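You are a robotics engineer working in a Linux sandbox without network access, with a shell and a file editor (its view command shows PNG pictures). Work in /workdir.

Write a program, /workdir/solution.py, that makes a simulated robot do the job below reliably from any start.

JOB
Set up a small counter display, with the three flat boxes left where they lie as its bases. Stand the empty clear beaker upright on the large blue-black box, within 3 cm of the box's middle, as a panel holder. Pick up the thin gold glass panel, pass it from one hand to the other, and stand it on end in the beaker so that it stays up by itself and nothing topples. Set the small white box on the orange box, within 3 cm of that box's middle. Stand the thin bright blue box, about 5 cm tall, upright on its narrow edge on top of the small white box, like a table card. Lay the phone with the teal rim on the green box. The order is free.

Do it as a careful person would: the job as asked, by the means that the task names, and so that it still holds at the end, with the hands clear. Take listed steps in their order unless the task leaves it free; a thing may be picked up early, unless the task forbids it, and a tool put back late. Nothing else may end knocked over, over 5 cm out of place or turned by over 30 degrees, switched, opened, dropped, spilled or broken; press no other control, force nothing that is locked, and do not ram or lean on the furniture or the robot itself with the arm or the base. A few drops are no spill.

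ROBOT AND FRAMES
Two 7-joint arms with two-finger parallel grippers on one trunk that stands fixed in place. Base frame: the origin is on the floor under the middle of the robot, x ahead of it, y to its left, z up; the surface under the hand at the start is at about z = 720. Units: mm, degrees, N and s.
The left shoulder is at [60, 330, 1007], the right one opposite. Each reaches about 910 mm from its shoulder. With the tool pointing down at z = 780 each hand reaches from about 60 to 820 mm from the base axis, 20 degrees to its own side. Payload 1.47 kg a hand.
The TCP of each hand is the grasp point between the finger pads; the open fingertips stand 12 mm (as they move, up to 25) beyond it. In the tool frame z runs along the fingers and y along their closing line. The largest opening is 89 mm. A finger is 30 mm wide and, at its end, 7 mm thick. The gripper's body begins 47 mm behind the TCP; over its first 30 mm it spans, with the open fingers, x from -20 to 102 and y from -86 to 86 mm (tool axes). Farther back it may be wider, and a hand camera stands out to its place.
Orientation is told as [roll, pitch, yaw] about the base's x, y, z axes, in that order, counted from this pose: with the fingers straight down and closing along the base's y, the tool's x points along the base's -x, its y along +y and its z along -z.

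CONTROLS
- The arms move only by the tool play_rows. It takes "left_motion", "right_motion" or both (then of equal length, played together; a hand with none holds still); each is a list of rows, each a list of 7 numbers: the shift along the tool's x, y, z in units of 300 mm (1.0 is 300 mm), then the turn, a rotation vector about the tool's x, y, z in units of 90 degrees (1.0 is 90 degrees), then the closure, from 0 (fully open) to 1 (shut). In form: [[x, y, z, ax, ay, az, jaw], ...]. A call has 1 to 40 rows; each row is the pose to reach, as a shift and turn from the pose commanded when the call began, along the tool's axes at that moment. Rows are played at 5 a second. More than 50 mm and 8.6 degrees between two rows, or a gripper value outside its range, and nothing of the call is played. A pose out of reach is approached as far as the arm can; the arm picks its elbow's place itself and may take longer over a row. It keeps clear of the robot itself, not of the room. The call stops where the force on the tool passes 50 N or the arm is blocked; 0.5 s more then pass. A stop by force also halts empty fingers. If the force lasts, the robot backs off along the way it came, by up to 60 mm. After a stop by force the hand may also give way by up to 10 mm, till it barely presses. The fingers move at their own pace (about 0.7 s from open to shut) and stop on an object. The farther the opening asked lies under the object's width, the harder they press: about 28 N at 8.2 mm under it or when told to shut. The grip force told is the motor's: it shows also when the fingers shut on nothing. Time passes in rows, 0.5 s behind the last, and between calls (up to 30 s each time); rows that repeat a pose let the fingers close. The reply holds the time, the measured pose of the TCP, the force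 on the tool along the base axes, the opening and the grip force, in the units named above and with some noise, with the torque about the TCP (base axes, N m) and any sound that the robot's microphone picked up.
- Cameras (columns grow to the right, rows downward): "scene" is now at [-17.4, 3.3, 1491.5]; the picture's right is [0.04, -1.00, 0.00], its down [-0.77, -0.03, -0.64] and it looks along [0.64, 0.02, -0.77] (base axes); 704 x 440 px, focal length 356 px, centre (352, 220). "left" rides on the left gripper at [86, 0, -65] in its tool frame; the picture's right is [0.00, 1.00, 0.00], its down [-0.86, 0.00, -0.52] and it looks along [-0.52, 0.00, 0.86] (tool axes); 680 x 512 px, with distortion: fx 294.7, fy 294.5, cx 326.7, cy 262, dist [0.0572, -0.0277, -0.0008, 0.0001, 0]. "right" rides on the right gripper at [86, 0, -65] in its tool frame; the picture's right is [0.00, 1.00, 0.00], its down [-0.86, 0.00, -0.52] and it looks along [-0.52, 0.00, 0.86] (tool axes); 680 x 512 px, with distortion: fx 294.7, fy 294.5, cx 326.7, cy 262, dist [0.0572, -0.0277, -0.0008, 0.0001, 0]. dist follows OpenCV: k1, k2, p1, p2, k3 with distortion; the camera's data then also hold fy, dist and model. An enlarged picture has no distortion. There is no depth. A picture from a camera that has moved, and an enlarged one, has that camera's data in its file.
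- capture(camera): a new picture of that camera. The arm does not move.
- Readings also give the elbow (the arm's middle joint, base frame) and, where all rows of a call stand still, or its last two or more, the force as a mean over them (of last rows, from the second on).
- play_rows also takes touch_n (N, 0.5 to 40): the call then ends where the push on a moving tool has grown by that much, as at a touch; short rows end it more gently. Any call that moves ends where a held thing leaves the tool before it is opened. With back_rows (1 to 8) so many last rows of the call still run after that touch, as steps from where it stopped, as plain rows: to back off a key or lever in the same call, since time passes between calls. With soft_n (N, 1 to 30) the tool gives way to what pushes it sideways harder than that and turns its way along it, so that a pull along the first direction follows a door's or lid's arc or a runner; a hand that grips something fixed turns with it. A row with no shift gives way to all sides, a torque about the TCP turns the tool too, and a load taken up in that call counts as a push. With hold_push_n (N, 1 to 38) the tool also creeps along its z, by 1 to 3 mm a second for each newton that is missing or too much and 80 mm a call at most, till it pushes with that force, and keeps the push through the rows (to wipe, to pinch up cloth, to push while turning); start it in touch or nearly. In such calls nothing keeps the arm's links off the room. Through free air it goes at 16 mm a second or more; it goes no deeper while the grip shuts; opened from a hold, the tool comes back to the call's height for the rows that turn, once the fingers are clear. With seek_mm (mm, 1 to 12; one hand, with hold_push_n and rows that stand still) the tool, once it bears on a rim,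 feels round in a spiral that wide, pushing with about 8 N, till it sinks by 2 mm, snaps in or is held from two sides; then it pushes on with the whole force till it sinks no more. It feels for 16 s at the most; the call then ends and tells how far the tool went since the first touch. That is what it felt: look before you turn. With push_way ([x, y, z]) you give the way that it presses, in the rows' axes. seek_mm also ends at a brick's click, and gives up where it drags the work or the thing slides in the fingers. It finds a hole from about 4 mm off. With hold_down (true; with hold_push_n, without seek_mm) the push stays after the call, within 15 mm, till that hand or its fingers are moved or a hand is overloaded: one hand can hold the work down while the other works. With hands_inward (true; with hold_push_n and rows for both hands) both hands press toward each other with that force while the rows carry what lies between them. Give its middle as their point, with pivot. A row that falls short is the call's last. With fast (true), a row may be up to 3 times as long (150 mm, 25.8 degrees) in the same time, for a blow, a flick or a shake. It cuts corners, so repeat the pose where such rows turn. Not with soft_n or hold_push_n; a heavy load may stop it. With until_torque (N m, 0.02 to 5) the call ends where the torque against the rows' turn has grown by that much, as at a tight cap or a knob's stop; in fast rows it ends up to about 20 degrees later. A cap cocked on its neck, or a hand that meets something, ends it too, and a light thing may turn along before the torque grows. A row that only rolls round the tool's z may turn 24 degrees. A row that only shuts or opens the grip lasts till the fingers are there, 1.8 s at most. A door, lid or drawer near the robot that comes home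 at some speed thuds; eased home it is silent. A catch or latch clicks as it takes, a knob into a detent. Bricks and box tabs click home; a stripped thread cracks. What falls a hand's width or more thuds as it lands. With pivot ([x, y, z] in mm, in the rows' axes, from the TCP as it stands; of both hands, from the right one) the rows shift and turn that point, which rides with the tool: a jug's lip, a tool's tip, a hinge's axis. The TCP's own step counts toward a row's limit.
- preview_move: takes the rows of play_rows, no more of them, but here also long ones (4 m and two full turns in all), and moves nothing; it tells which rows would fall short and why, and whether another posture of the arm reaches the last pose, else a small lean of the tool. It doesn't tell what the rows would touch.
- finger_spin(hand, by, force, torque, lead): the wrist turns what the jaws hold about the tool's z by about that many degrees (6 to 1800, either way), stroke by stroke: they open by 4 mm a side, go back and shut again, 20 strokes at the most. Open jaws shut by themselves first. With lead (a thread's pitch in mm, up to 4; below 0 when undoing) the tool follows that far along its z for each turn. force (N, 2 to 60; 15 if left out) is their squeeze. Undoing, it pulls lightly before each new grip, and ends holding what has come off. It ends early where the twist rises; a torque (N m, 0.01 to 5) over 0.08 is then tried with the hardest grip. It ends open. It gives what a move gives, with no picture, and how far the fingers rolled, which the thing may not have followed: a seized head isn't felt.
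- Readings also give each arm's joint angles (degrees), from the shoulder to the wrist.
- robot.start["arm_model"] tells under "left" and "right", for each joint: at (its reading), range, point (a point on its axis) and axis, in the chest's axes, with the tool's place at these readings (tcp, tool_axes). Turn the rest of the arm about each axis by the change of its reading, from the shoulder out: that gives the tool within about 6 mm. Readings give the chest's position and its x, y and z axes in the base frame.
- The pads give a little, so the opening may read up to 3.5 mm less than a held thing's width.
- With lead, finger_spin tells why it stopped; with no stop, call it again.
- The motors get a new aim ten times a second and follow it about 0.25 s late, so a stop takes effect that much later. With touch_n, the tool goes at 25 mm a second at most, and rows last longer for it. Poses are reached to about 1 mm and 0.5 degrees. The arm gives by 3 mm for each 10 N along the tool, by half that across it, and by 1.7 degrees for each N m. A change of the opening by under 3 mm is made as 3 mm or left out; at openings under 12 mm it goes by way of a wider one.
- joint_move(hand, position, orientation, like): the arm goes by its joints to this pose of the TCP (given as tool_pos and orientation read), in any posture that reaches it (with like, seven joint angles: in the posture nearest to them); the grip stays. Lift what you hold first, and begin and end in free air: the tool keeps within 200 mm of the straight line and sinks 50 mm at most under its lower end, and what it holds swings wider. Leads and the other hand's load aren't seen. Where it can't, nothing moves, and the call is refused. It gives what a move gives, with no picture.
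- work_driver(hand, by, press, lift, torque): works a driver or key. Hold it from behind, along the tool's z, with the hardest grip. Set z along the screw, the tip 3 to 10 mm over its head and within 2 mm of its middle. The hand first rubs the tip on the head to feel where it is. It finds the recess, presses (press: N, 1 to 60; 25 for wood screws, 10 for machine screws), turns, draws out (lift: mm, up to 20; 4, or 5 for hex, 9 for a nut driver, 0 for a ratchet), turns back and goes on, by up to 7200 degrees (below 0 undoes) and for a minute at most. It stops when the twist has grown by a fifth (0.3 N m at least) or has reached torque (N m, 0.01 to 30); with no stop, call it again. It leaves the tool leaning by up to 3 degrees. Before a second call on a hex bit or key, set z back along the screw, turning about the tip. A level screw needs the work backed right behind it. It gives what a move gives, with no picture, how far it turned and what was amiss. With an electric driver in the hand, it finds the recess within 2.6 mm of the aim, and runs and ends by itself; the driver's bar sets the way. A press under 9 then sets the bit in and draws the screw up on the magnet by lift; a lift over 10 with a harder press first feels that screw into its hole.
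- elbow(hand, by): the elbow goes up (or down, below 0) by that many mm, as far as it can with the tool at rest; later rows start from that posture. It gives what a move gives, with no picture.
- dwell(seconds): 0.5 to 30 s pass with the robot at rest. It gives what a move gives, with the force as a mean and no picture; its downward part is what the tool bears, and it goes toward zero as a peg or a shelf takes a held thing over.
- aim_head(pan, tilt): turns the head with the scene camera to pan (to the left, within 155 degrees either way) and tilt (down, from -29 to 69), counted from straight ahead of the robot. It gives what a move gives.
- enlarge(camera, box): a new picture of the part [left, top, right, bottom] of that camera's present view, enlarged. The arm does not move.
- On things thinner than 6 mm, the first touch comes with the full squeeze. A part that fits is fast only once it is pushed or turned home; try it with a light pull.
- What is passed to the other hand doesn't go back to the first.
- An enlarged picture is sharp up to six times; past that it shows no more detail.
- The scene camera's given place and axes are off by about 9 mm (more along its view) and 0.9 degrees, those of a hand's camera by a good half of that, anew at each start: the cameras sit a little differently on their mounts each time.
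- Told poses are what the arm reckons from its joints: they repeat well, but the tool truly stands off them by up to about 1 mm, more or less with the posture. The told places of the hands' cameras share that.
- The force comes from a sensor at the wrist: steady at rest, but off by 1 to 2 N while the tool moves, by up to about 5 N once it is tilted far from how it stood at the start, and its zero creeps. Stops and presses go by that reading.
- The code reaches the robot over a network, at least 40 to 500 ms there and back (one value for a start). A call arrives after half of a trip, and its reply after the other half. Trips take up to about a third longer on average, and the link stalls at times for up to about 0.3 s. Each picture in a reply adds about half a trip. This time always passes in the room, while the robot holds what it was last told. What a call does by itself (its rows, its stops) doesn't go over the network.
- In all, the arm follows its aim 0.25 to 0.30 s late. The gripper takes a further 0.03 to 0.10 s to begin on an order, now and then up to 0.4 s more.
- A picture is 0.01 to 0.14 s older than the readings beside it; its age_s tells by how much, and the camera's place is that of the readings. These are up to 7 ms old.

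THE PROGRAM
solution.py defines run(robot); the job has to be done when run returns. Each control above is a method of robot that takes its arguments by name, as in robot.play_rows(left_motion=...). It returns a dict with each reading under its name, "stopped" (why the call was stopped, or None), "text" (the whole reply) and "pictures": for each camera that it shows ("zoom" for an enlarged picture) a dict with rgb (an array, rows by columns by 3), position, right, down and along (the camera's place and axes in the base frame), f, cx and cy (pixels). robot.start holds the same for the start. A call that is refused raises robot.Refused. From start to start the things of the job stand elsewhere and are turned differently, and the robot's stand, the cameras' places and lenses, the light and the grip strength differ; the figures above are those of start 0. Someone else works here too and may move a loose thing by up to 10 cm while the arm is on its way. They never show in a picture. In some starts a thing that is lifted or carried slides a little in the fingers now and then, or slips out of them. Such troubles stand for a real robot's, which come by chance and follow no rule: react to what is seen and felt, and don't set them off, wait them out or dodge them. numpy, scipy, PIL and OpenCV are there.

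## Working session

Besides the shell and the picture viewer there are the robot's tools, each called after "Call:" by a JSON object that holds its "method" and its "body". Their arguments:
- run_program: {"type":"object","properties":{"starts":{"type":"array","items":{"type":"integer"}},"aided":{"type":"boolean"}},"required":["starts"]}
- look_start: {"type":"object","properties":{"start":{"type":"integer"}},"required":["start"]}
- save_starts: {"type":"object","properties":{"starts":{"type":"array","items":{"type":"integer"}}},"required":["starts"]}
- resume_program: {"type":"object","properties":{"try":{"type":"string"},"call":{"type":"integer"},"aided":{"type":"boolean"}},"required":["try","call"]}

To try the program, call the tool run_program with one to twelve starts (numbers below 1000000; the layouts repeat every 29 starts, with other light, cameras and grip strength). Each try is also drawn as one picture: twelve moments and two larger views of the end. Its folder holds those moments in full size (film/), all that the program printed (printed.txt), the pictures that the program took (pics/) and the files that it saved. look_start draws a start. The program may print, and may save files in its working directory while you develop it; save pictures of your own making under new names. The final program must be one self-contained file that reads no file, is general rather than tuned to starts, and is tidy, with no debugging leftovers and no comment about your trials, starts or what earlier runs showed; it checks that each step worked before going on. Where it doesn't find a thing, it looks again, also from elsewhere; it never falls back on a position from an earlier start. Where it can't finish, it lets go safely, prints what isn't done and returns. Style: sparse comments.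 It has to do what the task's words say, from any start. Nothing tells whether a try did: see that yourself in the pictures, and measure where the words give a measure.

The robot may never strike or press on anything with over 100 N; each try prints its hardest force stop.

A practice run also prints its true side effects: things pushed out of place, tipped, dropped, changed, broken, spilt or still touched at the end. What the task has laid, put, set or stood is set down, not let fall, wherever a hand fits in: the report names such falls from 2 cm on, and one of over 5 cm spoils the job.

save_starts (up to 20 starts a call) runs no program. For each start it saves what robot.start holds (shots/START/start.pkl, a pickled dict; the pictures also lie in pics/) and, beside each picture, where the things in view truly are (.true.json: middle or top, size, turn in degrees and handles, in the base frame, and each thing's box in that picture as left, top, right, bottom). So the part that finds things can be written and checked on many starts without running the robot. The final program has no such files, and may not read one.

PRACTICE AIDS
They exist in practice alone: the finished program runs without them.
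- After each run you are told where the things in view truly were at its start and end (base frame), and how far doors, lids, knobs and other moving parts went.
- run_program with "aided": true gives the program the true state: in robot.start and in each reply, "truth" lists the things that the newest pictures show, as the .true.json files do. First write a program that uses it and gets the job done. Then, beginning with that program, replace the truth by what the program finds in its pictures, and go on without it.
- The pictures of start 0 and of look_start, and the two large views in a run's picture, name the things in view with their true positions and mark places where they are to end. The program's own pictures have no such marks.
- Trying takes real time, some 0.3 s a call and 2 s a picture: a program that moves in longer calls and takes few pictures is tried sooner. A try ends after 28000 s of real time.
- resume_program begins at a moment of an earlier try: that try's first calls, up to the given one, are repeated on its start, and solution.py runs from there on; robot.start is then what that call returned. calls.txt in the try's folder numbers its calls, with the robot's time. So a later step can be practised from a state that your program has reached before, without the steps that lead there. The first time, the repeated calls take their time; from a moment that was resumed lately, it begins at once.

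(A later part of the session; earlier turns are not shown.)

Call:
{"method": "run_program", "body": {"starts": [0,15,2,23,3,21,17,9,5,12,25,27], "aided": true}}

```text
start 0: the program ran to its end; ended at 466 s after 226 calls; force stops 0; side effects: none; picture: runs/020_start0/film.png
truly, at the start (base frame, mm): clear water beaker middle [490.0, -150.0, 778.0], turned 90.0 degrees; screen box middle [503.0, 10.0, 737.0], turned -29.0 degrees; gold glass back middle [730.0, -50.0, 816.0], turned 90.0 degrees; wipes box middle [650.0, 269.0, 733.0], turned -74.0 degrees; back cover box middle [433.0, 334.0, 732.0], turned 25.0 degrees; blue flux box middle [604.0, 388.0, 745.0], turned -52.0 degrees; teal phone middle [735.0, 63.0, 724.0], turned -99.0 degrees; battery box middle [514.0, -360.0, 731.0], turned 20.0 degrees
truly, at the end (base frame, mm): clear water beaker middle [504.0, 11.0, 813.0], turned 112.0 degrees; screen box middle [503.0, 10.0, 737.0], turned -29.0 degrees; gold glass back middle [505.0, 11.0, 857.0], turned 150.0 degrees; wipes box middle [432.0, 334.0, 758.0], turned -65.0 degrees; back cover box middle [433.0, 334.0, 732.0], turned 25.0 degrees; blue flux box middle [431.0, 334.0, 796.0], turned -65.0 degrees; teal phone middle [516.0, -360.0, 746.0], turned -161.0 degrees; battery box middle [514.0, -360.0, 731.0], turned 20.0 degrees; red phone middle [500.0, 600.0, 724.0], turned 90.0 degrees; charge key middle [666.0, -575.0, 742.0], slid to -0.0 (shut 0.0, open 2.0)
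truly, parts that move: charge key slides from 0 (shut) to 2 (open) mm: -0 at the start, -0 to -0 on the way, -0 at the end; new phone battery pull tab turns from -9 (shut) to 180 (open) degrees: -9 at the start, -9 to -9 on the way, -9 at the end; ports drawer slides from 0 (shut) to 105 (open) mm: 0 at the start, 0 to 0 on the way, 0 at the end; brackets drawer slides from 0 (shut) to 105 (open) mm: 0 at the start, 0 to 0 on the way, 0 at the end; new phone battery lead turns from -10 (shut) to 170 (open) degrees: -0.1 at the start, -0.1 to -0.1 on the way, -0.1 at the end; alcohol pump dish slides from 0 (shut) to 4 (open) mm: -0 at the start, -0 to -0 on the way, -0 at the end; flat phone battery lead turns from -10 (shut) to 170 (open) degrees: -0.1 at the start, -0.1 to -0.1 on the way, -0.1 at the end; scrap drawer slides from 0 (shut) to 105 (open) mm: 0 at the start, 0 to 0 on the way, 0 at the end

start 15: the program ran to its end; ended at 398 s after 196 calls; force stops 0; side effects: none; picture: runs/020_start15/film.png
truly, at the start (base frame, mm): clear water beaker middle [540.0, -150.0, 778.0], turned 90.0 degrees; screen box middle [513.0, 34.0, 737.0], turned 161.0 degrees; gold glass back middle [780.0, -50.0, 816.0], turned 90.0 degrees; wipes box middle [741.0, 194.0, 733.0], turned 122.0 degrees; back cover box middle [557.0, 329.0, 732.0], turned 119.0 degrees; blue flux box middle [773.0, 411.0, 745.0], turned -177.0 degrees; teal phone middle [559.0, 193.0, 724.0], turned -88.0 degrees; battery box middle [458.0, -294.0, 731.0], turned 82.0 degrees
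truly, at the end (base frame, mm): clear water beaker middle [513.0, 33.0, 813.0], turned 71.0 degrees; screen box middle [513.0, 34.0, 737.0], turned 161.0 degrees; gold glass back middle [513.0, 33.0, 857.0], turned 46.0 degrees; wipes box middle [558.0, 331.0, 758.0], turned -61.0 degrees; back cover box middle [557.0, 329.0, 732.0], turned 119.0 degrees; blue flux box middle [558.0, 328.0, 796.0], turned -61.0 degrees; teal phone middle [457.0, -295.0, 746.0], turned 81.0 degrees; battery box middle [458.0, -294.0, 731.0], turned 82.0 degrees; red phone middle [550.0, 600.0, 724.0], turned 90.0 degrees
truly, parts that move: new phone battery pull tab turns from -9 (shut) to 180 (open) degrees: -9 at the start, -9 to -9 on the way, -9 at the end; ports drawer slides from 0 (shut) to 105 (open) mm: 0 at the start, 0 to 0 on the way, 0 at the end; charge key slides from 0 (shut) to 2 (open) mm: -0 at the start, -0 to -0 on the way, -0 at the end; alcohol pump dish slides from 0 (shut) to 4 (open) mm: -0 at the start, -0 to -0 on the way, -0 at the end; flat phone battery lead turns from -10 (shut) to 170 (open) degrees: -0.1 at the start, -0.1 to -0.1 on the way, -0.1 at the end; old phone battery pull tab turns from -9 (shut) to 180 (open) degrees: -9 at the start, -9 to -9 on the way, -9 at the end; brackets drawer slides from 0 (shut) to 105 (open) mm: 0 at the start, 0 to 0 on the way, 0 at the end; scrap drawer slides from 0 (shut) to 105 (open) mm: 0 at the start, 0 to 0 on the way, 0 at the end

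start 2: the program ran to its end; ended at 558 s after 234 calls; force stops 0; side effects: none; picture: runs/020_start2/film.png
truly, at the start (base frame, mm): clear water beaker middle [540.0, -150.0, 778.0], turned 90.0 degrees; screen box middle [506.0, 92.0, 737.0], turned -5.0 degrees; gold glass back middle [780.0, -50.0, 816.0], turned 90.0 degrees; wipes box middle [703.0, 278.0, 733.0], turned 86.0 degrees; back cover box middle [466.0, 325.0, 732.0], turned -9.0 degrees; blue flux box middle [694.0, 353.0, 745.0], turned 140.0 degrees; teal phone middle [734.0, 124.0, 724.0], turned -70.0 degrees; battery box middle [484.0, -303.0, 731.0], turned -132.0 degrees
truly, at the end (base frame, mm): clear water beaker middle [505.0, 91.0, 812.0], turned 85.0 degrees; screen box middle [506.0, 92.0, 737.0], turned -5.0 degrees; gold glass back middle [530.0, -114.0, 721.0], turned 84.0 degrees; wipes box middle [464.0, 326.0, 758.0], turned 171.0 degrees; back cover box middle [466.0, 325.0, 732.0], turned -9.0 degrees; blue flux box middle [465.0, 328.0, 796.0], turned 82.0 degrees; teal phone middle [485.0, -303.0, 746.0], turned -132.0 degrees; battery box middle [484.0, -303.0, 731.0], turned -132.0 degrees; red phone middle [550.0, 600.0, 724.0], turned 90.0 degrees
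truly, parts that move: new phone battery pull tab turns from -9 (shut) to 180 (open) degrees: -9 at the start, -9 to -9 on the way, -9 at the end; ports drawer slides from 0 (shut) to 105 (open) mm: 0 at the start, 0 to 0 on the way, 0 at the end; charge key slides from 0 (shut) to 2 (open) mm: -0 at the start, -0 to -0 on the way, -0 at the end; alcohol pump dish slides from 0 (shut) to 4 (open) mm: -0 at the start, -0 to -0 on the way, -0 at the end; brackets drawer slides from 0 (shut) to 105 (open) mm: 0 at the start, 0 to 0 on the way, 0 at the end; scrap drawer slides from 0 (shut) to 105 (open) mm: 0 at the start, 0 to 0 on the way, 0 at the end; new phone battery lead turns from -10 (shut) to 170 (open) degrees: -0.1 at the start, -0.1 to -0.1 on the way, -0.1 at the end; cameras drawer slides from 0 (shut) to 105 (open) mm: 0 at the start, 0 to 0 on the way, 0 at the end

start 23: the program ran to its end; ended at 431 s after 217 calls; force stops 0; side effects: none; picture: runs/020_start23/film.png
truly, at the start (base frame, mm): clear water beaker middle [390.0, -200.0, 778.0], turned 90.0 degrees; screen box middle [331.0, -16.0, 737.0], turned -172.0 degrees; gold glass back middle [630.0, -100.0, 816.0], turned 90.0 degrees; wipes box middle [563.0, 210.0, 733.0], turned 32.0 degrees; back cover box middle [414.0, 280.0, 732.0], turned -177.0 degrees; blue flux box middle [551.0, 339.0, 745.0], turned -71.0 degrees; teal phone middle [680.0, 59.0, 724.0], turned -175.0 degrees; battery box middle [406.0, -394.0, 731.0], turned 153.0 degrees
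truly, at the end (base frame, mm): clear water beaker middle [333.0, -16.0, 813.0], turned 97.0 degrees; screen box middle [331.0, -16.0, 737.0], turned -173.0 degrees; gold glass back middle [284.0, -201.0, 721.0], turned 5.0 degrees; wipes box middle [411.0, 280.0, 758.0], turned 93.0 degrees; back cover box middle [414.0, 280.0, 732.0], turned -177.0 degrees; blue flux box middle [412.0, 281.0, 796.0], turned -87.0 degrees; teal phone middle [408.0, -396.0, 746.0], turned -27.0 degrees; battery box middle [406.0, -394.0, 731.0], turned 153.0 degrees; red phone middle [400.0, 550.0, 724.0], turned 90.0 degrees; charge key middle [566.0, -625.0, 742.0], slid to -0.0 (shut 0.0, open 2.0); battery charger middle [605.0, -580.0, 732.0], turned -90.0 degrees; blue circuit board middle [590.0, 610.0, 721.0], turned 102.0 degrees; gold phone middle [605.0, -350.0, 723.0], turned -180.0 degrees
truly, parts that move: charge key slides from 0 (shut) to 2 (open) mm: -0 at the start, -0 to -0 on the way, -0 at the end; new phone battery pull tab turns from -9 (shut) to 180 (open) degrees: -9 at the start, -9 to -9 on the way, -9 at the end; ports drawer slides from 0 (shut) to 105 (open) mm: 0 at the start, 0 to 0 on the way, 0 at the end; brackets drawer slides from 0 (shut) to 105 (open) mm: 0 at the start, 0 to 0 on the way, 0 at the end; scrap drawer slides from 0 (shut) to 105 (open) mm: 0 at the start, 0 to 0 on the way, 0 at the end; new phone battery lead turns from -10 (shut) to 170 (open) degrees: -0.1 at the start, -0.1 to -0.1 on the way, -0.1 at the end; cameras drawer slides from 0 (shut) to 105 (open) mm: 0 at the start, 0 to 0 on the way, 0 at the end; alcohol pump dish slides from 0 (shut) to 4 (open) mm: -0 at the start, -0 to -0 on the way, -0 at the end

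start 3: the program ran to its end; ended at 436 s after 200 calls; force stops 0; side effects: none; picture: runs/020_start3/film.png
truly, at the start (base frame, mm): clear water beaker middle [390.0, -200.0, 778.0], turned 90.0 degrees; screen box middle [315.0, 63.0, 737.0], turned -15.0 degrees; gold glass back middle [630.0, -100.0, 816.0], turned 90.0 degrees; wipes box middle [574.0, 235.0, 733.0], turned 143.0 degrees; back cover box middle [395.0, 284.0, 732.0], turned 145.0 degrees; blue flux box middle [623.0, 334.0, 745.0], turned 104.0 degrees; teal phone middle [684.0, 136.0, 724.0], turned 178.0 degrees; battery box middle [436.0, -374.0, 731.0], turned -124.0 degrees; cotton bud pot middle [630.0, -100.0, 767.0], turned 90.0 degrees
truly, at the end (base frame, mm): clear water beaker middle [311.0, 63.0, 813.0], turned 90.0 degrees; screen box middle [315.0, 63.0, 737.0], turned -15.0 degrees; gold glass back middle [311.0, 64.0, 857.0], turned 29.0 degrees; wipes box middle [394.0, 286.0, 758.0], turned 145.0 degrees; back cover box middle [395.0, 284.0, 732.0], turned 145.0 degrees; blue flux box middle [394.0, 285.0, 796.0], turned 145.0 degrees; teal phone middle [434.0, -374.0, 746.0], turned -124.0 degrees; battery box middle [436.0, -374.0, 731.0], turned -124.0 degrees; red phone middle [400.0, 550.0, 724.0], turned 90.0 degrees; charge key middle [566.0, -625.0, 742.0], slid to -0.0 (shut 0.0, open 2.0); battery charger middle [605.0, -580.0, 732.0], turned -90.0 degrees; blue circuit board middle [590.0, 610.0, 721.0], turned 102.0 degrees; gold phone middle [605.0, -350.0, 723.0], turned -180.0 degrees
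truly, parts that move: charge key slides from 0 (shut) to 2 (open) mm: -0 at the start, -0 to -0 on the way, -0 at the end; new phone battery pull tab turns from -9 (shut) to 180 (open) degrees: -9 at the start, -9 to -9 on the way, -9 at the end; ports drawer slides from 0 (shut) to 105 (open) mm: 0 at the start, 0 to 0 on the way, 0 at the end; brackets drawer slides from 0 (shut) to 105 (open) mm: 0 at the start, 0 to 0 on the way, 0 at the end; scrap drawer slides from 0 (shut) to 105 (open) mm: 0 at the start, 0 to 0 on the way, 0 at the end; new phone battery lead turns from -10 (shut) to 170 (open) degrees: -0.1 at the start, -0.1 to -0.1 on the way, -0.1 at the end; cameras drawer slides from 0 (shut) to 105 (open) mm: 0 at the start, 0 to 0 on the way, 0 at the end; alcohol pump dish slides from 0 (shut) to 4 (open) mm: -0 at the start, -0 to -0 on the way, -0 at the end

start 21: the program ran to its end; ended at 506 s after 230 calls; force stops 0; side effects: none; picture: runs/020_start21/film.png
truly, at the start (base frame, mm): clear water beaker middle [440.0, -150.0, 778.0], turned 90.0 degrees; screen box middle [361.0, 18.0, 737.0], turned -169.0 degrees; gold glass back middle [680.0, -50.0, 816.0], turned 90.0 degrees; wipes box middle [498.0, 249.0, 733.0], turned -67.0 degrees; back cover box middle [348.0, 265.0, 732.0], turned -169.0 degrees; blue flux box middle [533.0, 335.0, 745.0], turned 126.0 degrees; teal phone middle [700.0, 185.0, 724.0], turned -91.0 degrees; battery box middle [455.0, -295.0, 731.0], turned -111.0 degrees
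truly, at the end (base frame, mm): clear water beaker middle [362.0, 17.0, 813.0], turned 101.0 degrees; screen box middle [361.0, 18.0, 737.0], turned -169.0 degrees; gold glass back middle [324.0, -158.0, 720.0], turned -180.0 degrees; wipes box middle [348.0, 264.0, 758.0], turned 11.0 degrees; back cover box middle [348.0, 265.0, 732.0], turned -169.0 degrees; blue flux box middle [349.0, 264.0, 796.0], turned 101.0 degrees; teal phone middle [455.0, -297.0, 746.0], turned -111.0 degrees; battery box middle [455.0, -295.0, 731.0], turned -111.0 degrees; red phone middle [450.0, 600.0, 724.0], turned 90.0 degrees; charge key middle [616.0, -575.0, 742.0], slid to -0.0 (shut 0.0, open 2.0); battery charger middle [655.0, -530.0, 732.0], turned -90.0 degrees
truly, parts that move: charge key slides from 0 (shut) to 2 (open) mm: -0 at the start, -0 to -0 on the way, -0 at the end; new phone battery pull tab turns from -9 (shut) to 180 (open) degrees: -9 at the start, -9 to -9 on the way, -9 at the end; ports drawer slides from 0 (shut) to 105 (open) mm: 0 at the start, 0 to 0 on the way, 0 at the end; brackets drawer slides from 0 (shut) to 105 (open) mm: 0 at the start, 0 to 0 on the way, 0 at the end; new phone battery lead turns from -10 (shut) to 170 (open) degrees: -0.1 at the start, -0.1 to -0.1 on the way, -0.1 at the end; alcohol pump dish slides from 0 (shut) to 4 (open) mm: -0 at the start, -0 to -0 on the way, -0 at the end; flat phone battery lead turns from -10 (shut) to 170 (open) degrees: -0.1 at the start, -0.1 to -0.1 on the way, -0.1 at the end; old phone battery pull tab turns from -9 (shut) to 180 (open) degrees: -9 at the start, -9 to -9 on the way, -9 at the end

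start 17: the program ran to its end; ended at 1159 s after 510 calls; force stops 0; side effects: glued back on the floor; picture: runs/020_start17/film.png
truly, at the start (base frame, mm): clear water beaker middle [540.0, -150.0, 778.0], turned 90.0 degrees; screen box middle [509.0, 7.0, 737.0], turned 62.0 degrees; gold glass back middle [780.0, -50.0, 816.0], turned 90.0 degrees; wipes box middle [632.0, 193.0, 733.0], turned -123.0 degrees; back cover box middle [479.0, 232.0, 732.0], turned 60.0 degrees; blue flux box middle [582.0, 388.0, 745.0], turned -139.0 degrees; teal phone middle [734.0, 252.0, 724.0], turned -17.0 degrees; battery box middle [528.0, -256.0, 731.0], turned 84.0 degrees; cotton bud pot middle [780.0, -50.0, 767.0], turned 90.0 degrees; black circuit board middle [750.0, -165.0, 721.0], turned 82.0 degrees
truly, at the end (base frame, mm): clear water beaker middle [509.0, 7.0, 813.0], turned 152.0 degrees; screen box middle [509.0, 7.0, 737.0], turned 62.0 degrees; gold glass back middle [16.0, -365.0, 1.0], turned -179.0 degrees; wipes box middle [479.0, 233.0, 758.0], turned -121.0 degrees; back cover box middle [479.0, 232.0, 732.0], turned 60.0 degrees; blue flux box middle [479.0, 233.0, 796.0], turned -120.0 degrees; teal phone middle [528.0, -257.0, 746.0], turned -95.0 degrees; battery box middle [528.0, -257.0, 731.0], turned 85.0 degrees; red phone middle [550.0, 600.0, 724.0], turned 90.0 degrees
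truly, parts that move: new phone battery pull tab turns from -9 (shut) to 180 (open) degrees: -9 at the start, -9 to -9 on the way, -9 at the end; ports drawer slides from 0 (shut) to 105 (open) mm: 0 at the start, 0 to 0 on the way, 0 at the end; charge key slides from 0 (shut) to 2 (open) mm: -0 at the start, -0 to -0 on the way, -0 at the end; alcohol pump dish slides from 0 (shut) to 4 (open) mm: -0 at the start, -0 to -0 on the way, -0 at the end; brackets drawer slides from 0 (shut) to 105 (open) mm: 0 at the start, 0 to 0 on the way, 0 at the end; scrap drawer slides from 0 (shut) to 105 (open) mm: 0 at the start, 0 to 0 on the way, 0 at the end; old phone battery pull tab turns from -9 (shut) to 180 (open) degrees: -9 at the start, -9 to -9 on the way, -9 at the end; old phone battery lead turns from -10 (shut) to 170 (open) degrees: -0.1 at the start, -0.1 to -0.1 on the way, -0.1 at the end

start 9: the program ran to its end; ended at 460 s after 200 calls; force stops 0; side effects: none; picture: runs/020_start9/film.png
truly, at the start (base frame, mm): clear water beaker middle [540.0, -200.0, 778.0], turned 90.0 degrees; screen box middle [560.0, 41.0, 737.0], turned -22.0 degrees; gold glass back middle [780.0, -100.0, 816.0], turned 90.0 degrees; wipes box middle [822.0, 222.0, 733.0], turned 90.0 degrees; back cover box middle [554.0, 262.0, 732.0], turned 135.0 degrees; blue flux box middle [732.0, 354.0, 745.0], turned -17.0 degrees; teal phone middle [753.0, 97.0, 724.0], turned 142.0 degrees; battery box middle [518.0, -372.0, 731.0], turned -125.0 degrees
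truly, at the end (base frame, mm): clear water beaker middle [562.0, 42.0, 813.0], turned 67.0 degrees; screen box middle [560.0, 41.0, 737.0], turned -22.0 degrees; gold glass back middle [563.0, 43.0, 857.0], turned -144.0 degrees; wipes box middle [553.0, 262.0, 758.0], turned -45.0 degrees; back cover box middle [554.0, 262.0, 732.0], turned 135.0 degrees; blue flux box middle [553.0, 262.0, 796.0], turned -44.0 degrees; teal phone middle [519.0, -375.0, 746.0], turned -140.0 degrees; battery box middle [518.0, -372.0, 731.0], turned -125.0 degrees; red phone middle [550.0, 550.0, 724.0], turned 90.0 degrees
truly, parts that move: new phone battery pull tab turns from -9 (shut) to 180 (open) degrees: -9 at the start, -9 to -9 on the way, -9 at the end; ports drawer slides from 0 (shut) to 105 (open) mm: 0 at the start, 0 to 0 on the way, 0 at the end; brackets drawer slides from 0 (shut) to 105 (open) mm: 0 at the start, 0 to 0 on the way, 0 at the end; alcohol pump dish slides from 0 (shut) to 4 (open) mm: -0 at the start, -0 to -0 on the way, -0 at the end; charge key slides from 0 (shut) to 2 (open) mm: -0 at the start, -0 to -0 on the way, -0 at the end; new phone battery lead turns from -10 (shut) to 170 (open) degrees: -0.1 at the start, -0.1 to -0.1 on the way, -0.1 at the end; scrap drawer slides from 0 (shut) to 105 (open) mm: 0 at the start, 0 to 0 on the way, 0 at the end; cameras drawer slides from 0 (shut) to 105 (open) mm: 0 at the start, 0 to 0 on the way, 0 at the end

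start 5: the program ran to its end; ended at 531 s after 224 calls; force stops 0; side effects: none; picture: runs/020_start5/film.png
truly, at the start (base frame, mm): clear water beaker middle [540.0, -150.0, 778.0], turned 90.0 degrees; screen box middle [498.0, 2.0, 737.0], turned 59.0 degrees; gold glass back middle [780.0, -50.0, 816.0], turned 90.0 degrees; wipes box middle [651.0, 281.0, 733.0], turned 6.0 degrees; back cover box middle [522.0, 327.0, 732.0], turned -143.0 degrees; blue flux box middle [703.0, 373.0, 745.0], turned -66.0 degrees; teal phone middle [619.0, 168.0, 724.0], turned 92.0 degrees; battery box middle [487.0, -316.0, 731.0], turned -61.0 degrees
truly, at the end (base frame, mm): clear water beaker middle [498.0, 1.0, 813.0], turned 149.0 degrees; screen box middle [498.0, 2.0, 737.0], turned 59.0 degrees; gold glass back middle [498.0, 1.0, 857.0], turned 124.0 degrees; wipes box middle [521.0, 328.0, 758.0], turned 127.0 degrees; back cover box middle [522.0, 327.0, 732.0], turned -143.0 degrees; blue flux box middle [521.0, 328.0, 796.0], turned -159.0 degrees; teal phone middle [486.0, -318.0, 746.0], turned -61.0 degrees; battery box middle [487.0, -316.0, 731.0], turned -61.0 degrees; red phone middle [550.0, 600.0, 724.0], turned 90.0 degrees
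truly, parts that move: new phone battery pull tab turns from -9 (shut) to 180 (open) degrees: -9 at the start, -9 to -9 on the way, -9 at the end; ports drawer slides from 0 (shut) to 105 (open) mm: 0 at the start, 0 to 0 on the way, 0 at the end; charge key slides from 0 (shut) to 2 (open) mm: -0 at the start, -0 to -0 on the way, -0 at the end; alcohol pump dish slides from 0 (shut) to 4 (open) mm: -0 at the start, -0 to -0 on the way, -0 at the end; brackets drawer slides from 0 (shut) to 105 (open) mm: 0 at the start, 0 to 0 on the way, 0 at the end; scrap drawer slides from 0 (shut) to 105 (open) mm: 0 at the start, 0 to 0 on the way, 0 at the end; new phone battery lead turns from -10 (shut) to 170 (open) degrees: -0.1 at the start, -0.1 to -0.1 on the way, -0.1 at the end; cameras drawer slides from 0 (shut) to 105 (open) mm: 0 at the start, 0 to 0 on the way, 0 at the end

start 12: the program ran to its end; ended at 433 s after 214 calls; force stops 0; side effects: none; picture: runs/020_start12/film.png
truly, at the start (base frame, mm): clear water beaker middle [490.0, -150.0, 778.0], turned 90.0 degrees; screen box middle [521.0, 14.0, 737.0], turned -159.0 degrees; gold glass back middle [730.0, -50.0, 816.0], turned 90.0 degrees; wipes box middle [754.0, 220.0, 733.0], turned -160.0 degrees; back cover box middle [520.0, 330.0, 732.0], turned 43.0 degrees; blue flux box middle [728.0, 410.0, 745.0], turned 99.0 degrees; teal phone middle [577.0, 174.0, 724.0], turned 88.0 degrees; battery box middle [443.0, -360.0, 731.0], turned 117.0 degrees
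truly, at the end (base frame, mm): clear water beaker middle [524.0, 15.0, 813.0], turned -159.0 degrees; screen box middle [521.0, 14.0, 737.0], turned -159.0 degrees; gold glass back middle [523.0, 15.0, 857.0], turned -175.0 degrees; wipes box middle [519.0, 332.0, 758.0], turned 43.0 degrees; back cover box middle [520.0, 330.0, 732.0], turned 43.0 degrees; blue flux box middle [521.0, 332.0, 796.0], turned -137.0 degrees; teal phone middle [443.0, -362.0, 746.0], turned -63.0 degrees; battery box middle [443.0, -360.0, 731.0], turned 117.0 degrees; red phone middle [500.0, 600.0, 724.0], turned 90.0 degrees; charge key middle [666.0, -575.0, 742.0], slid to -0.0 (shut 0.0, open 2.0)
truly, parts that move: charge key slides from 0 (shut) to 2 (open) mm: -0 at the start, -0 to -0 on the way, -0 at the end; new phone battery pull tab turns from -9 (shut) to 180 (open) degrees: -9 at the start, -9 to -9 on the way, -9 at the end; ports drawer slides from 0 (shut) to 105 (open) mm: 0 at the start, 0 to 0 on the way, 0 at the end; brackets drawer slides from 0 (shut) to 105 (open) mm: 0 at the start, 0 to 0 on the way, 0 at the end; new phone battery lead turns from -10 (shut) to 170 (open) degrees: -0.1 at the start, -0.1 to -0.1 on the way, -0.1 at the end; alcohol pump dish slides from 0 (shut) to 4 (open) mm: -0 at the start, -0 to -0 on the way, -0 at the end; flat phone battery lead turns from -10 (shut) to 170 (open) degrees: -0.1 at the start, -0.1 to -0.1 on the way, -0.1 at the end; old phone battery pull tab turns from -9 (shut) to 180 (open) degrees: -9 at the start, -9 to -9 on the way, -9 at the end

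start 25: the program ran to its end; ended at 424 s after 192 calls; force stops 0; side effects: none; picture: runs/020_start25/film.png
truly, at the start (base frame, mm): clear water beaker middle [490.0, -150.0, 778.0], turned 90.0 degrees; screen box middle [441.0, 108.0, 737.0], turned -88.0 degrees; gold glass back middle [730.0, -50.0, 816.0], turned 90.0 degrees; wipes box middle [749.0, 208.0, 733.0], turned 64.0 degrees; back cover box middle [484.0, 275.0, 732.0], turned -56.0 degrees; blue flux box middle [693.0, 363.0, 745.0], turned 115.0 degrees; teal phone middle [624.0, 61.0, 724.0], turned 11.0 degrees; battery box middle [475.0, -258.0, 731.0], turned 80.0 degrees
truly, at the end (base frame, mm): clear water beaker middle [439.0, 105.0, 813.0], turned 2.0 degrees; screen box middle [441.0, 108.0, 737.0], turned -88.0 degrees; gold glass back middle [440.0, 105.0, 857.0], turned 73.0 degrees; wipes box middle [481.0, 279.0, 758.0], turned 124.0 degrees; back cover box middle [484.0, 275.0, 732.0], turned -56.0 degrees; blue flux box middle [479.0, 278.0, 796.0], turned 124.0 degrees; teal phone middle [476.0, -259.0, 746.0], turned 81.0 degrees; battery box middle [475.0, -258.0, 731.0], turned 80.0 degrees; red phone middle [500.0, 600.0, 724.0], turned 90.0 degrees; charge key middle [666.0, -575.0, 742.0], slid to -0.0 (shut 0.0, open 2.0)
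truly, parts that move: charge key slides from 0 (shut) to 2 (open) mm: -0 at the start, -0 to -0 on the way, -0 at the end; new phone battery pull tab turns from -9 (shut) to 180 (open) degrees: -9 at the start, -9 to -9 on the way, -9 at the end; ports drawer slides from 0 (shut) to 105 (open) mm: 0 at the start, 0 to 0 on the way, 0 at the end; brackets drawer slides from 0 (shut) to 105 (open) mm: 0 at the start, 0 to 0 on the way, 0 at the end; new phone battery lead turns from -10 (shut) to 170 (open) degrees: -0.1 at the start, -0.1 to -0.1 on the way, -0.1 at the end; alcohol pump dish slides from 0 (shut) to 4 (open) mm: -0 at the start, -0 to -0 on the way, -0 at the end; flat phone battery lead turns from -10 (shut) to 170 (open) degrees: -0.1 at the start, -0.1 to -0.1 on the way, -0.1 at the end; scrap drawer slides from 0 (shut) to 105 (open) mm: 0 at the start, 0 to 0 on the way, 0 at the end

start 27: the program ran to its end; ended at 371 s after 180 calls; force stops 0; side effects: none; picture: runs/020_start27/film.png
truly, at the start (base frame, mm): clear water beaker middle [540.0, -200.0, 778.0], turned 90.0 degrees; screen box middle [504.0, -7.0, 737.0], turned -14.0 degrees; gold glass back middle [780.0, -100.0, 816.0], turned 90.0 degrees; wipes box middle [773.0, 187.0, 733.0], turned 9.0 degrees; back cover box middle [495.0, 222.0, 732.0], turned -23.0 degrees; blue flux box middle [669.0, 323.0, 745.0], turned -47.0 degrees; teal phone middle [639.0, 73.0, 724.0], turned -11.0 degrees; battery box middle [495.0, -420.0, 731.0], turned 65.0 degrees
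truly, at the end (base frame, mm): clear water beaker middle [504.0, -6.0, 813.0], turned 75.0 degrees; screen box middle [504.0, -7.0, 737.0], turned -14.0 degrees; gold glass back middle [505.0, -7.0, 857.0], turned 26.0 degrees; wipes box middle [496.0, 224.0, 758.0], turned -114.0 degrees; back cover box middle [495.0, 222.0, 732.0], turned -23.0 degrees; blue flux box middle [496.0, 224.0, 796.0], turned -113.0 degrees; teal phone middle [496.0, -418.0, 746.0], turned 65.0 degrees; battery box middle [495.0, -420.0, 731.0], turned 65.0 degrees; red phone middle [550.0, 550.0, 724.0], turned 90.0 degrees
truly, parts that move: new phone battery pull tab turns from -9 (shut) to 180 (open) degrees: -9 at the start, -9 to -9 on the way, -9 at the end; ports drawer slides from 0 (shut) to 105 (open) mm: 0 at the start, 0 to 0 on the way, 0 at the end; brackets drawer slides from 0 (shut) to 105 (open) mm: 0 at the start, 0 to 0 on the way, 0 at the end; alcohol pump dish slides from 0 (shut) to 4 (open) mm: -0 at the start, -0 to -0 on the way, -0 at the end; charge key slides from 0 (shut) to 2 (open) mm: -0 at the start, -0 to -0 on the way, -0 at the end; new phone battery lead turns from -10 (shut) to 170 (open) degrees: -0.1 at the start, -0.1 to -0.1 on the way, -0.1 at the end; scrap drawer slides from 0 (shut) to 105 (open) mm: 0 at the start, 0 to 0 on the way, 0 at the end; cameras drawer slides from 0 (shut) to 105 (open) mm: 0 at the start, 0 to 0 on the way, 0 at the end
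```

```bash
cd /workdir; for n in 2 23; do echo "=== $n"; sed -n '/DROP/,$p' runs/020_start$n/dbg.txt | grep -v "< travel\|elbow\|joint_move" | cut -c1-210 | head -48; done
```

```text
=== 2
[282] DROP panel [511.3, -99.3, 850.9] yaw -20 tilt 30 ERR [31.3, -101.3, -29.1]
[284]    < set_opening left 89 gap 88.8 grip 0.1 F [0.1, 1.5, 0.9] 
[284]     !! left [525.9, -55.4, 877.5] [0.2, 60.5, 70.6] gap 88.8 grip 0 F [0.1, 1.5, 0.9] span 493 J [1, 37, 26, 101, 56, 59, -124] 
[284]     !! right [361.1, -500.9, 1049.0] [0.1, -0.3, 90.1] gap 88.5 grip 0.1 F [0.3, 0.6, -0.2] span 397 J [-44, -26, 12, 128, 6, 78, 55] 
[284] Setback: injected drop
[285]  < set_opening left 89 gap 88.8 grip 0.1 F [0.2, 1.5, 0.8] 
[287]  > review (call 122 pic 29) 
[296]       truth panel ([539.0, -56.0, 742.0], 83.0, 16) [720.0, 764.0]
[296]   < track True blue box [464.2, 328.6, 796.0] yaw -97 tilt 0 ERR [-0.8, 0.6, 0.0] share [0.98, 0.98, 0.98, 0.98] 
[296]   < track True phone [483.3, -304.3, 746.0] yaw -131 tilt 0 ERR [-1.7, -1.3, 0.0] share [0.68, 0.59, 0.68, 0.71] 
[296]   < track True beaker [505.8, 90.6, 812.5] yaw -5 tilt 0 ERR [0.8, -0.4, -0.5] share [0.73, 0.72, 0.34, 0.72] 
[296]   > sweep (call 128 pic 33) 
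[366]   < sweep ['panel'] 
[366]   < seek True panel [539.2, -56.3, 741.8] yaw -7 tilt 16 ERR [0.2, -0.3, -0.2] cpu 2.5
[366]  < review [] cpu 4.8
[366]  < plan panel cost inf None 
[366]   < way_out panel ('left', 14, array([ 527., -125.,  742.]), (np.float64(69.99999999999999), np.float64(0.0))) 
[380]   < track True panel [538.3, -58.5, 741.8] yaw -7 tilt 16 ERR [-0.7, -2.5, -0.2] share [0.22, 0.43, 0.48, 0.98] 
[386]   < feel True left [540.2, -57.4, 772.2] [0.2, 0.1, 30.2] gap 13.7 grip 0.0 F [-0.4, -0.2, 1.4] span 542 J [23, 44, 20, 89, -18, 50, -101] stopped in row 12 (left hand): the force on the tool changed by a
[395]   > rise (call 161 pic 44) left [528.3, -124.1, 746.2] [-0.6, -0.2, 29.7] gap 14.0 grip 0.8 F [-0.3, 2.3, 7.3] span 574 J [31, 53, 19, 78, -19, 51, -96] 
[397]   > review (call 162 pic 44) 
[407]       truth panel ([530.0, -114.0, 721.0], 84.0, 0) [720.0, 722.0]
[407]    < track True panel [516.3, -113.5, 741.8] yaw 6 tilt 16 ERR [-13.7, 0.5, 20.8] share [0.62, 0.6, 0.64, 0.62] 
[407]    < track True blue box [464.3, 328.7, 796.0] yaw -97 tilt 0 ERR [-0.7, 0.7, 0.0] share [0.99, 0.77, 0.99, 0.99] 
[407]    < track True phone [483.3, -304.3, 746.0] yaw -131 tilt 0 ERR [-1.7, -1.3, 0.0] share [0.68, 0.57, 0.69, 0.69] 
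[407]    < track True beaker [505.9, 90.5, 812.5] yaw -5 tilt 0 ERR [0.9, -0.5, 0.5] share [0.72, 0.73, 0.27, 0.72] 
[407]   < review [] 
[407]  < plan panel cost 7.1 left 
[407]  > pick_up (call 168 pic 48) panel left own 4.5 lean 22
[420]   < track False panel [516.3, -113.5, 741.8] yaw 6 tilt 16 ERR [-13.7, 0.5, 20.8] share [0.19, 0.41, 0.4, 0.38] 
[420]     !! left [510.1, -60.3, 825.4] [1.2, 22.2, 96.8] gap 88.5 grip 0.2 F [-0.4, 0.1, 0.6] span 461 J [23, 27, 16, 112, 21, 29, -64] 
[420]     !! right [360.2, -500.5, 1049.6] [0.1, 0.1, 89.7] gap 88.5 grip 0.0 F [0.4, -0.3, -0.4] span 396 J [-29, -26, 0, 128, 0, 78, 61] 
[420] Setback: the panel is not where it was
[423]  < set_opening left 89 gap 88.5 grip 0.1 F [-0.4, 0.2, 0.7] 
[425]  > review (call 173 pic 49) 
[432]   < track True panel [516.3, -111.7, 741.8] yaw 6 tilt 16 ERR [-13.7, 2.3, 20.8] share [0.07, 0.26, 0.28, 0.59] 
[432]   < track True blue box [464.3, 328.6, 796.0] yaw -97 tilt 0 ERR [-0.7, 0.6, 0.0] share [0.99, 0.71, 0.99, 0.99] 
[432]   < track True phone [483.3, -304.2, 746.0] yaw -131 tilt 0 ERR [-1.7, -1.2, 0.0] share [0.71, 0.62, 0.7, 0.71] 
[432]   < track True beaker [505.7, 90.5, 812.5] yaw -5 tilt 0 ERR [0.7, -0.5, 0.5] share [0.71, 0.72, 0.31, 0.71] 
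[432]  < review [] 
[432]  < plan panel cost 7.9 left 
[432]  > pick_up (call 179 pic 53) panel left own 3.5 lean 22
[444]   < track False panel [516.3, -111.7, 741.8] yaw 6 tilt 16 ERR [-13.7, 2.3, 20.8] share [0.14, 0.31, 0.39, 0.19] 
[444]     !! left [511.2, -64.6, 824.0] [0.8, 22.2, 96.7] gap 88.8 grip 0.0 F [-0.2, -0.1, 0.9] span 464 J [25, 28, 14, 111, 22, 29, -65] 
[444]     !! right [360.1, -500.5, 1049.7] [0.1, 0.1, 89.7] gap 88.5 grip 0.1 F [1.0, 0.3, -0.6] span 396 J [-29, -26, 0, 128, 0, 78, 61] 
[444] Setback: the panel is not where it was
[447]  < set_opening left 89 gap 88.5 grip 0.0 F [-0.3, 0.0, 0.7] 
[449]  > review (call 184 pic 54) 
=== 23
[184] DROP panel [467.5, 20.1, 871.9] yaw 23 tilt 20 ERR [-162.5, 120.1, 55.9]
[185]     !! left [360.2, 500.5, 1049.5] [0.2, -0.4, -90.3] gap 88.7 grip 0.0 F [-0.2, -0.1, 0.1] span 395 J [-19, -26, -9, 128, -4, 78, 64] 
[185]     !! right [479.8, 49.4, 851.9] [1.7, 17.9, -63.2] gap 88.4 grip 0.0 F [0.3, -0.2, 0.3] span 473 J [2, 28, 39, 110, 0, 43, -80] 
[185] Setback: the panel slipped out of the right hand
[186]  < set_opening right 89 gap 88.4 grip 0.1 F [0.0, -0.2, 0.3] 
[188]  > review (call 89 pic 22) 
[197]       truth panel ([467.0, 21.0, 721.0], 112.0, 0) [720.0, 722.0]
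[197]   < track True blue box [412.1, 281.5, 796.0] yaw -86 tilt 0 ERR [0.1, 0.5, 0.0] share [1.0, 1.0, 0.84, 1.0] 
[197]   < track True phone [682.5, 60.0, 724.0] yaw 5 tilt 0 ERR [2.5, 1.0, 0.0] share [0.32, 0.23, 0.32, 1.0] 
[197]   < track True beaker [332.9, -17.6, 812.5] yaw 8 tilt 0 ERR [-0.1, -1.6, -0.5] share [0.34, 0.3, 0.42, 0.91] 
[197]   < track True green box [407.8, -395.7, 731.0] yaw -27 tilt 0 ERR [1.8, -1.7, 0.0] share [0.92, 0.75, 0.92, 0.92] 
[197]   > sweep (call 96 pic 26) 
[253]   < sweep ['panel'] 
[253]   < seek True panel [467.2, 20.5, 721.0] yaw 23 tilt 0 ERR [0.2, -0.5, 0.0] cpu 2.9
[253]  < review [] cpu 5.8
[253]  < plan phone cost 3.3 right 
[253]  > pick_up (call 121 pic 36) phone right own 0.8 lean 20
[266]   < track True phone [681.8, 59.2, 724.0] yaw 5 tilt 0 ERR [1.8, 0.2, 0.0] share [0.07, 0.09, 0.08, 1.0] 
[269]   < feel False right [682.1, 60.1, 742.6] [-0.1, 20.1, -85.0] gap 88.4 grip 0.0 F [0.0, 0.0, -0.2] span 626 J [16, 69, 23, 53, -3, 53, -70]  
[272]   < feel True right [682.8, 60.1, 737.4] [0.0, 20.0, -85.0] gap 88.4 grip 0.6 F [-0.1, 0.2, 1.1] span 627 J [16, 70, 23, 53, -4, 52, -70] stopped in row 7 (right hand): the force on the tool changed by as
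[276]   < set_opening right 62 gap 70.7 grip 26.8 F [-0.5, -0.3, 3.7] 
[277]  > set_down (call 131 pic 38) phone right
[287]       truth phone ([407.0, -395.0, 785.0], -27.0, 0) [780.0, 789.0]
[287]   < track False green box [407.8, -395.7, 731.0] yaw -27 tilt 0 ERR [1.8, -1.7, 0.0] share [0.0, 0.0, 0.01, 0.0] 
[290]    < feel False right [407.3, -396.7, 770.1] [0.1, 19.9, 63.0] gap 70.7 grip 27.3 F [-0.3, 0.4, -2.3] span 311 J [20, 8, -23, 145, -25, 38, 135]  
[292]    < feel True right [408.0, -396.7, 764.9] [0.0, 20.1, 63.0] gap 70.7 grip 27.5 F [-0.4, 0.3, -2.1] span 312 J [20, 9, -23, 145, -25, 37, 136] stopped in row 7 (right hand): the force on the tool changed
[292]   < lower True above goal 0.7 
[292]   > let_go (call 136 pic 39) phone [408.4, -395.9, 746.7] yaw 153 tilt 0 ERR [1.4, -0.9, -38.3]
[294]    < set_opening right 89 gap 88.4 grip 0.1 F [-0.3, 0.4, -0.1] 
[296]       truth phone ([408.0, -396.0, 746.0], -27.0, 0) [742.0, 750.0]
[296]   < track True phone [410.2, -397.5, 746.0] yaw 153 tilt 0 ERR [2.2, -1.5, 0.0] share [0.03, 0.0, 0.01, 0.77] 
[296]  < plan panel cost inf None 
[296]    < plan panel cost 12.6 right 
[296]   < way_out panel ('right', 44, array([ 280., -200.,  721.]), (np.float64(303.43594642691806), np.float64(112.63987500818311))) 
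[306]   < track True panel [467.1, 21.3, 721.0] yaw 23 tilt 0 ERR [0.1, 0.3, 0.0] share [0.0, 0.18, 0.0, 0.69] 
[309]   < feel True right [480.6, -2.0, 749.5] [0.1, -25.0, -89.8] gap 43.5 grip 0.0 F [-0.5, 0.1, 0.4] span 530 J [39, 43, 7, 93, -24, 66, -31] stopped in row 6 (right hand): the force on the tool changed by a
[318]   > rise (call 145 pic 41) right [253.2, -204.9, 749.1] [-0.2, -25.4, 157.2] gap 43.5 grip 0.6 F [-0.2, 0.0, 1.2] span 231 J [22, 0, -1, 161, 27, 41, 20] 
[320]   > review (call 146 pic 41) 
[323]       truth panel ([284.0, -201.0, 721.0], 5.0, 0) [720.0, 722.0]
[323]    < track True panel [284.8, -201.9, 721.0] yaw -86 tilt 0 ERR [0.8, -0.9, 0.0] share [0.25, 0.22, 0.11, 0.83] 
[323]    < track True blue box [412.0, 281.5, 796.0] yaw -87 tilt 0 ERR [0.0, 0.5, 0.0] share [1.0, 0.6, 1.0, 1.0] 
[323]    < track True phone [411.1, -398.1, 746.0] yaw 153 tilt 0 ERR [3.1, -2.1, 0.0] share [0.14, 0.28, 0.07, 0.98] 
[323]    < track True beaker [332.8, -17.6, 812.5] yaw 8 tilt 0 ERR [-0.2, -1.6, -0.5] share [0.35, 0.35, 0.32, 0.91] 
[323]   < review [] cpu 1.7
[323]  < plan panel cost 14.2 right 
[323]  > pick_up (call 151 pic 45) panel right own 5.3 lean 21
[330]   < track True panel [286.0, -200.3, 721.0] yaw -85 tilt 0 ERR [2.0, 0.7, 0.0] share [0.94, 0.9, 0.89, 0.91] 
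[334]   < feel True right [235.7, -204.9, 730.4] [6.2, -19.9, -177.5] gap 88.7 grip 0.1 F [-1.6, 0.8, 0.5] span 231 J [24, 2, 8, 162, 7, 36, 23] stopped in row 7 (right hand): the force on the tool changed by a
```

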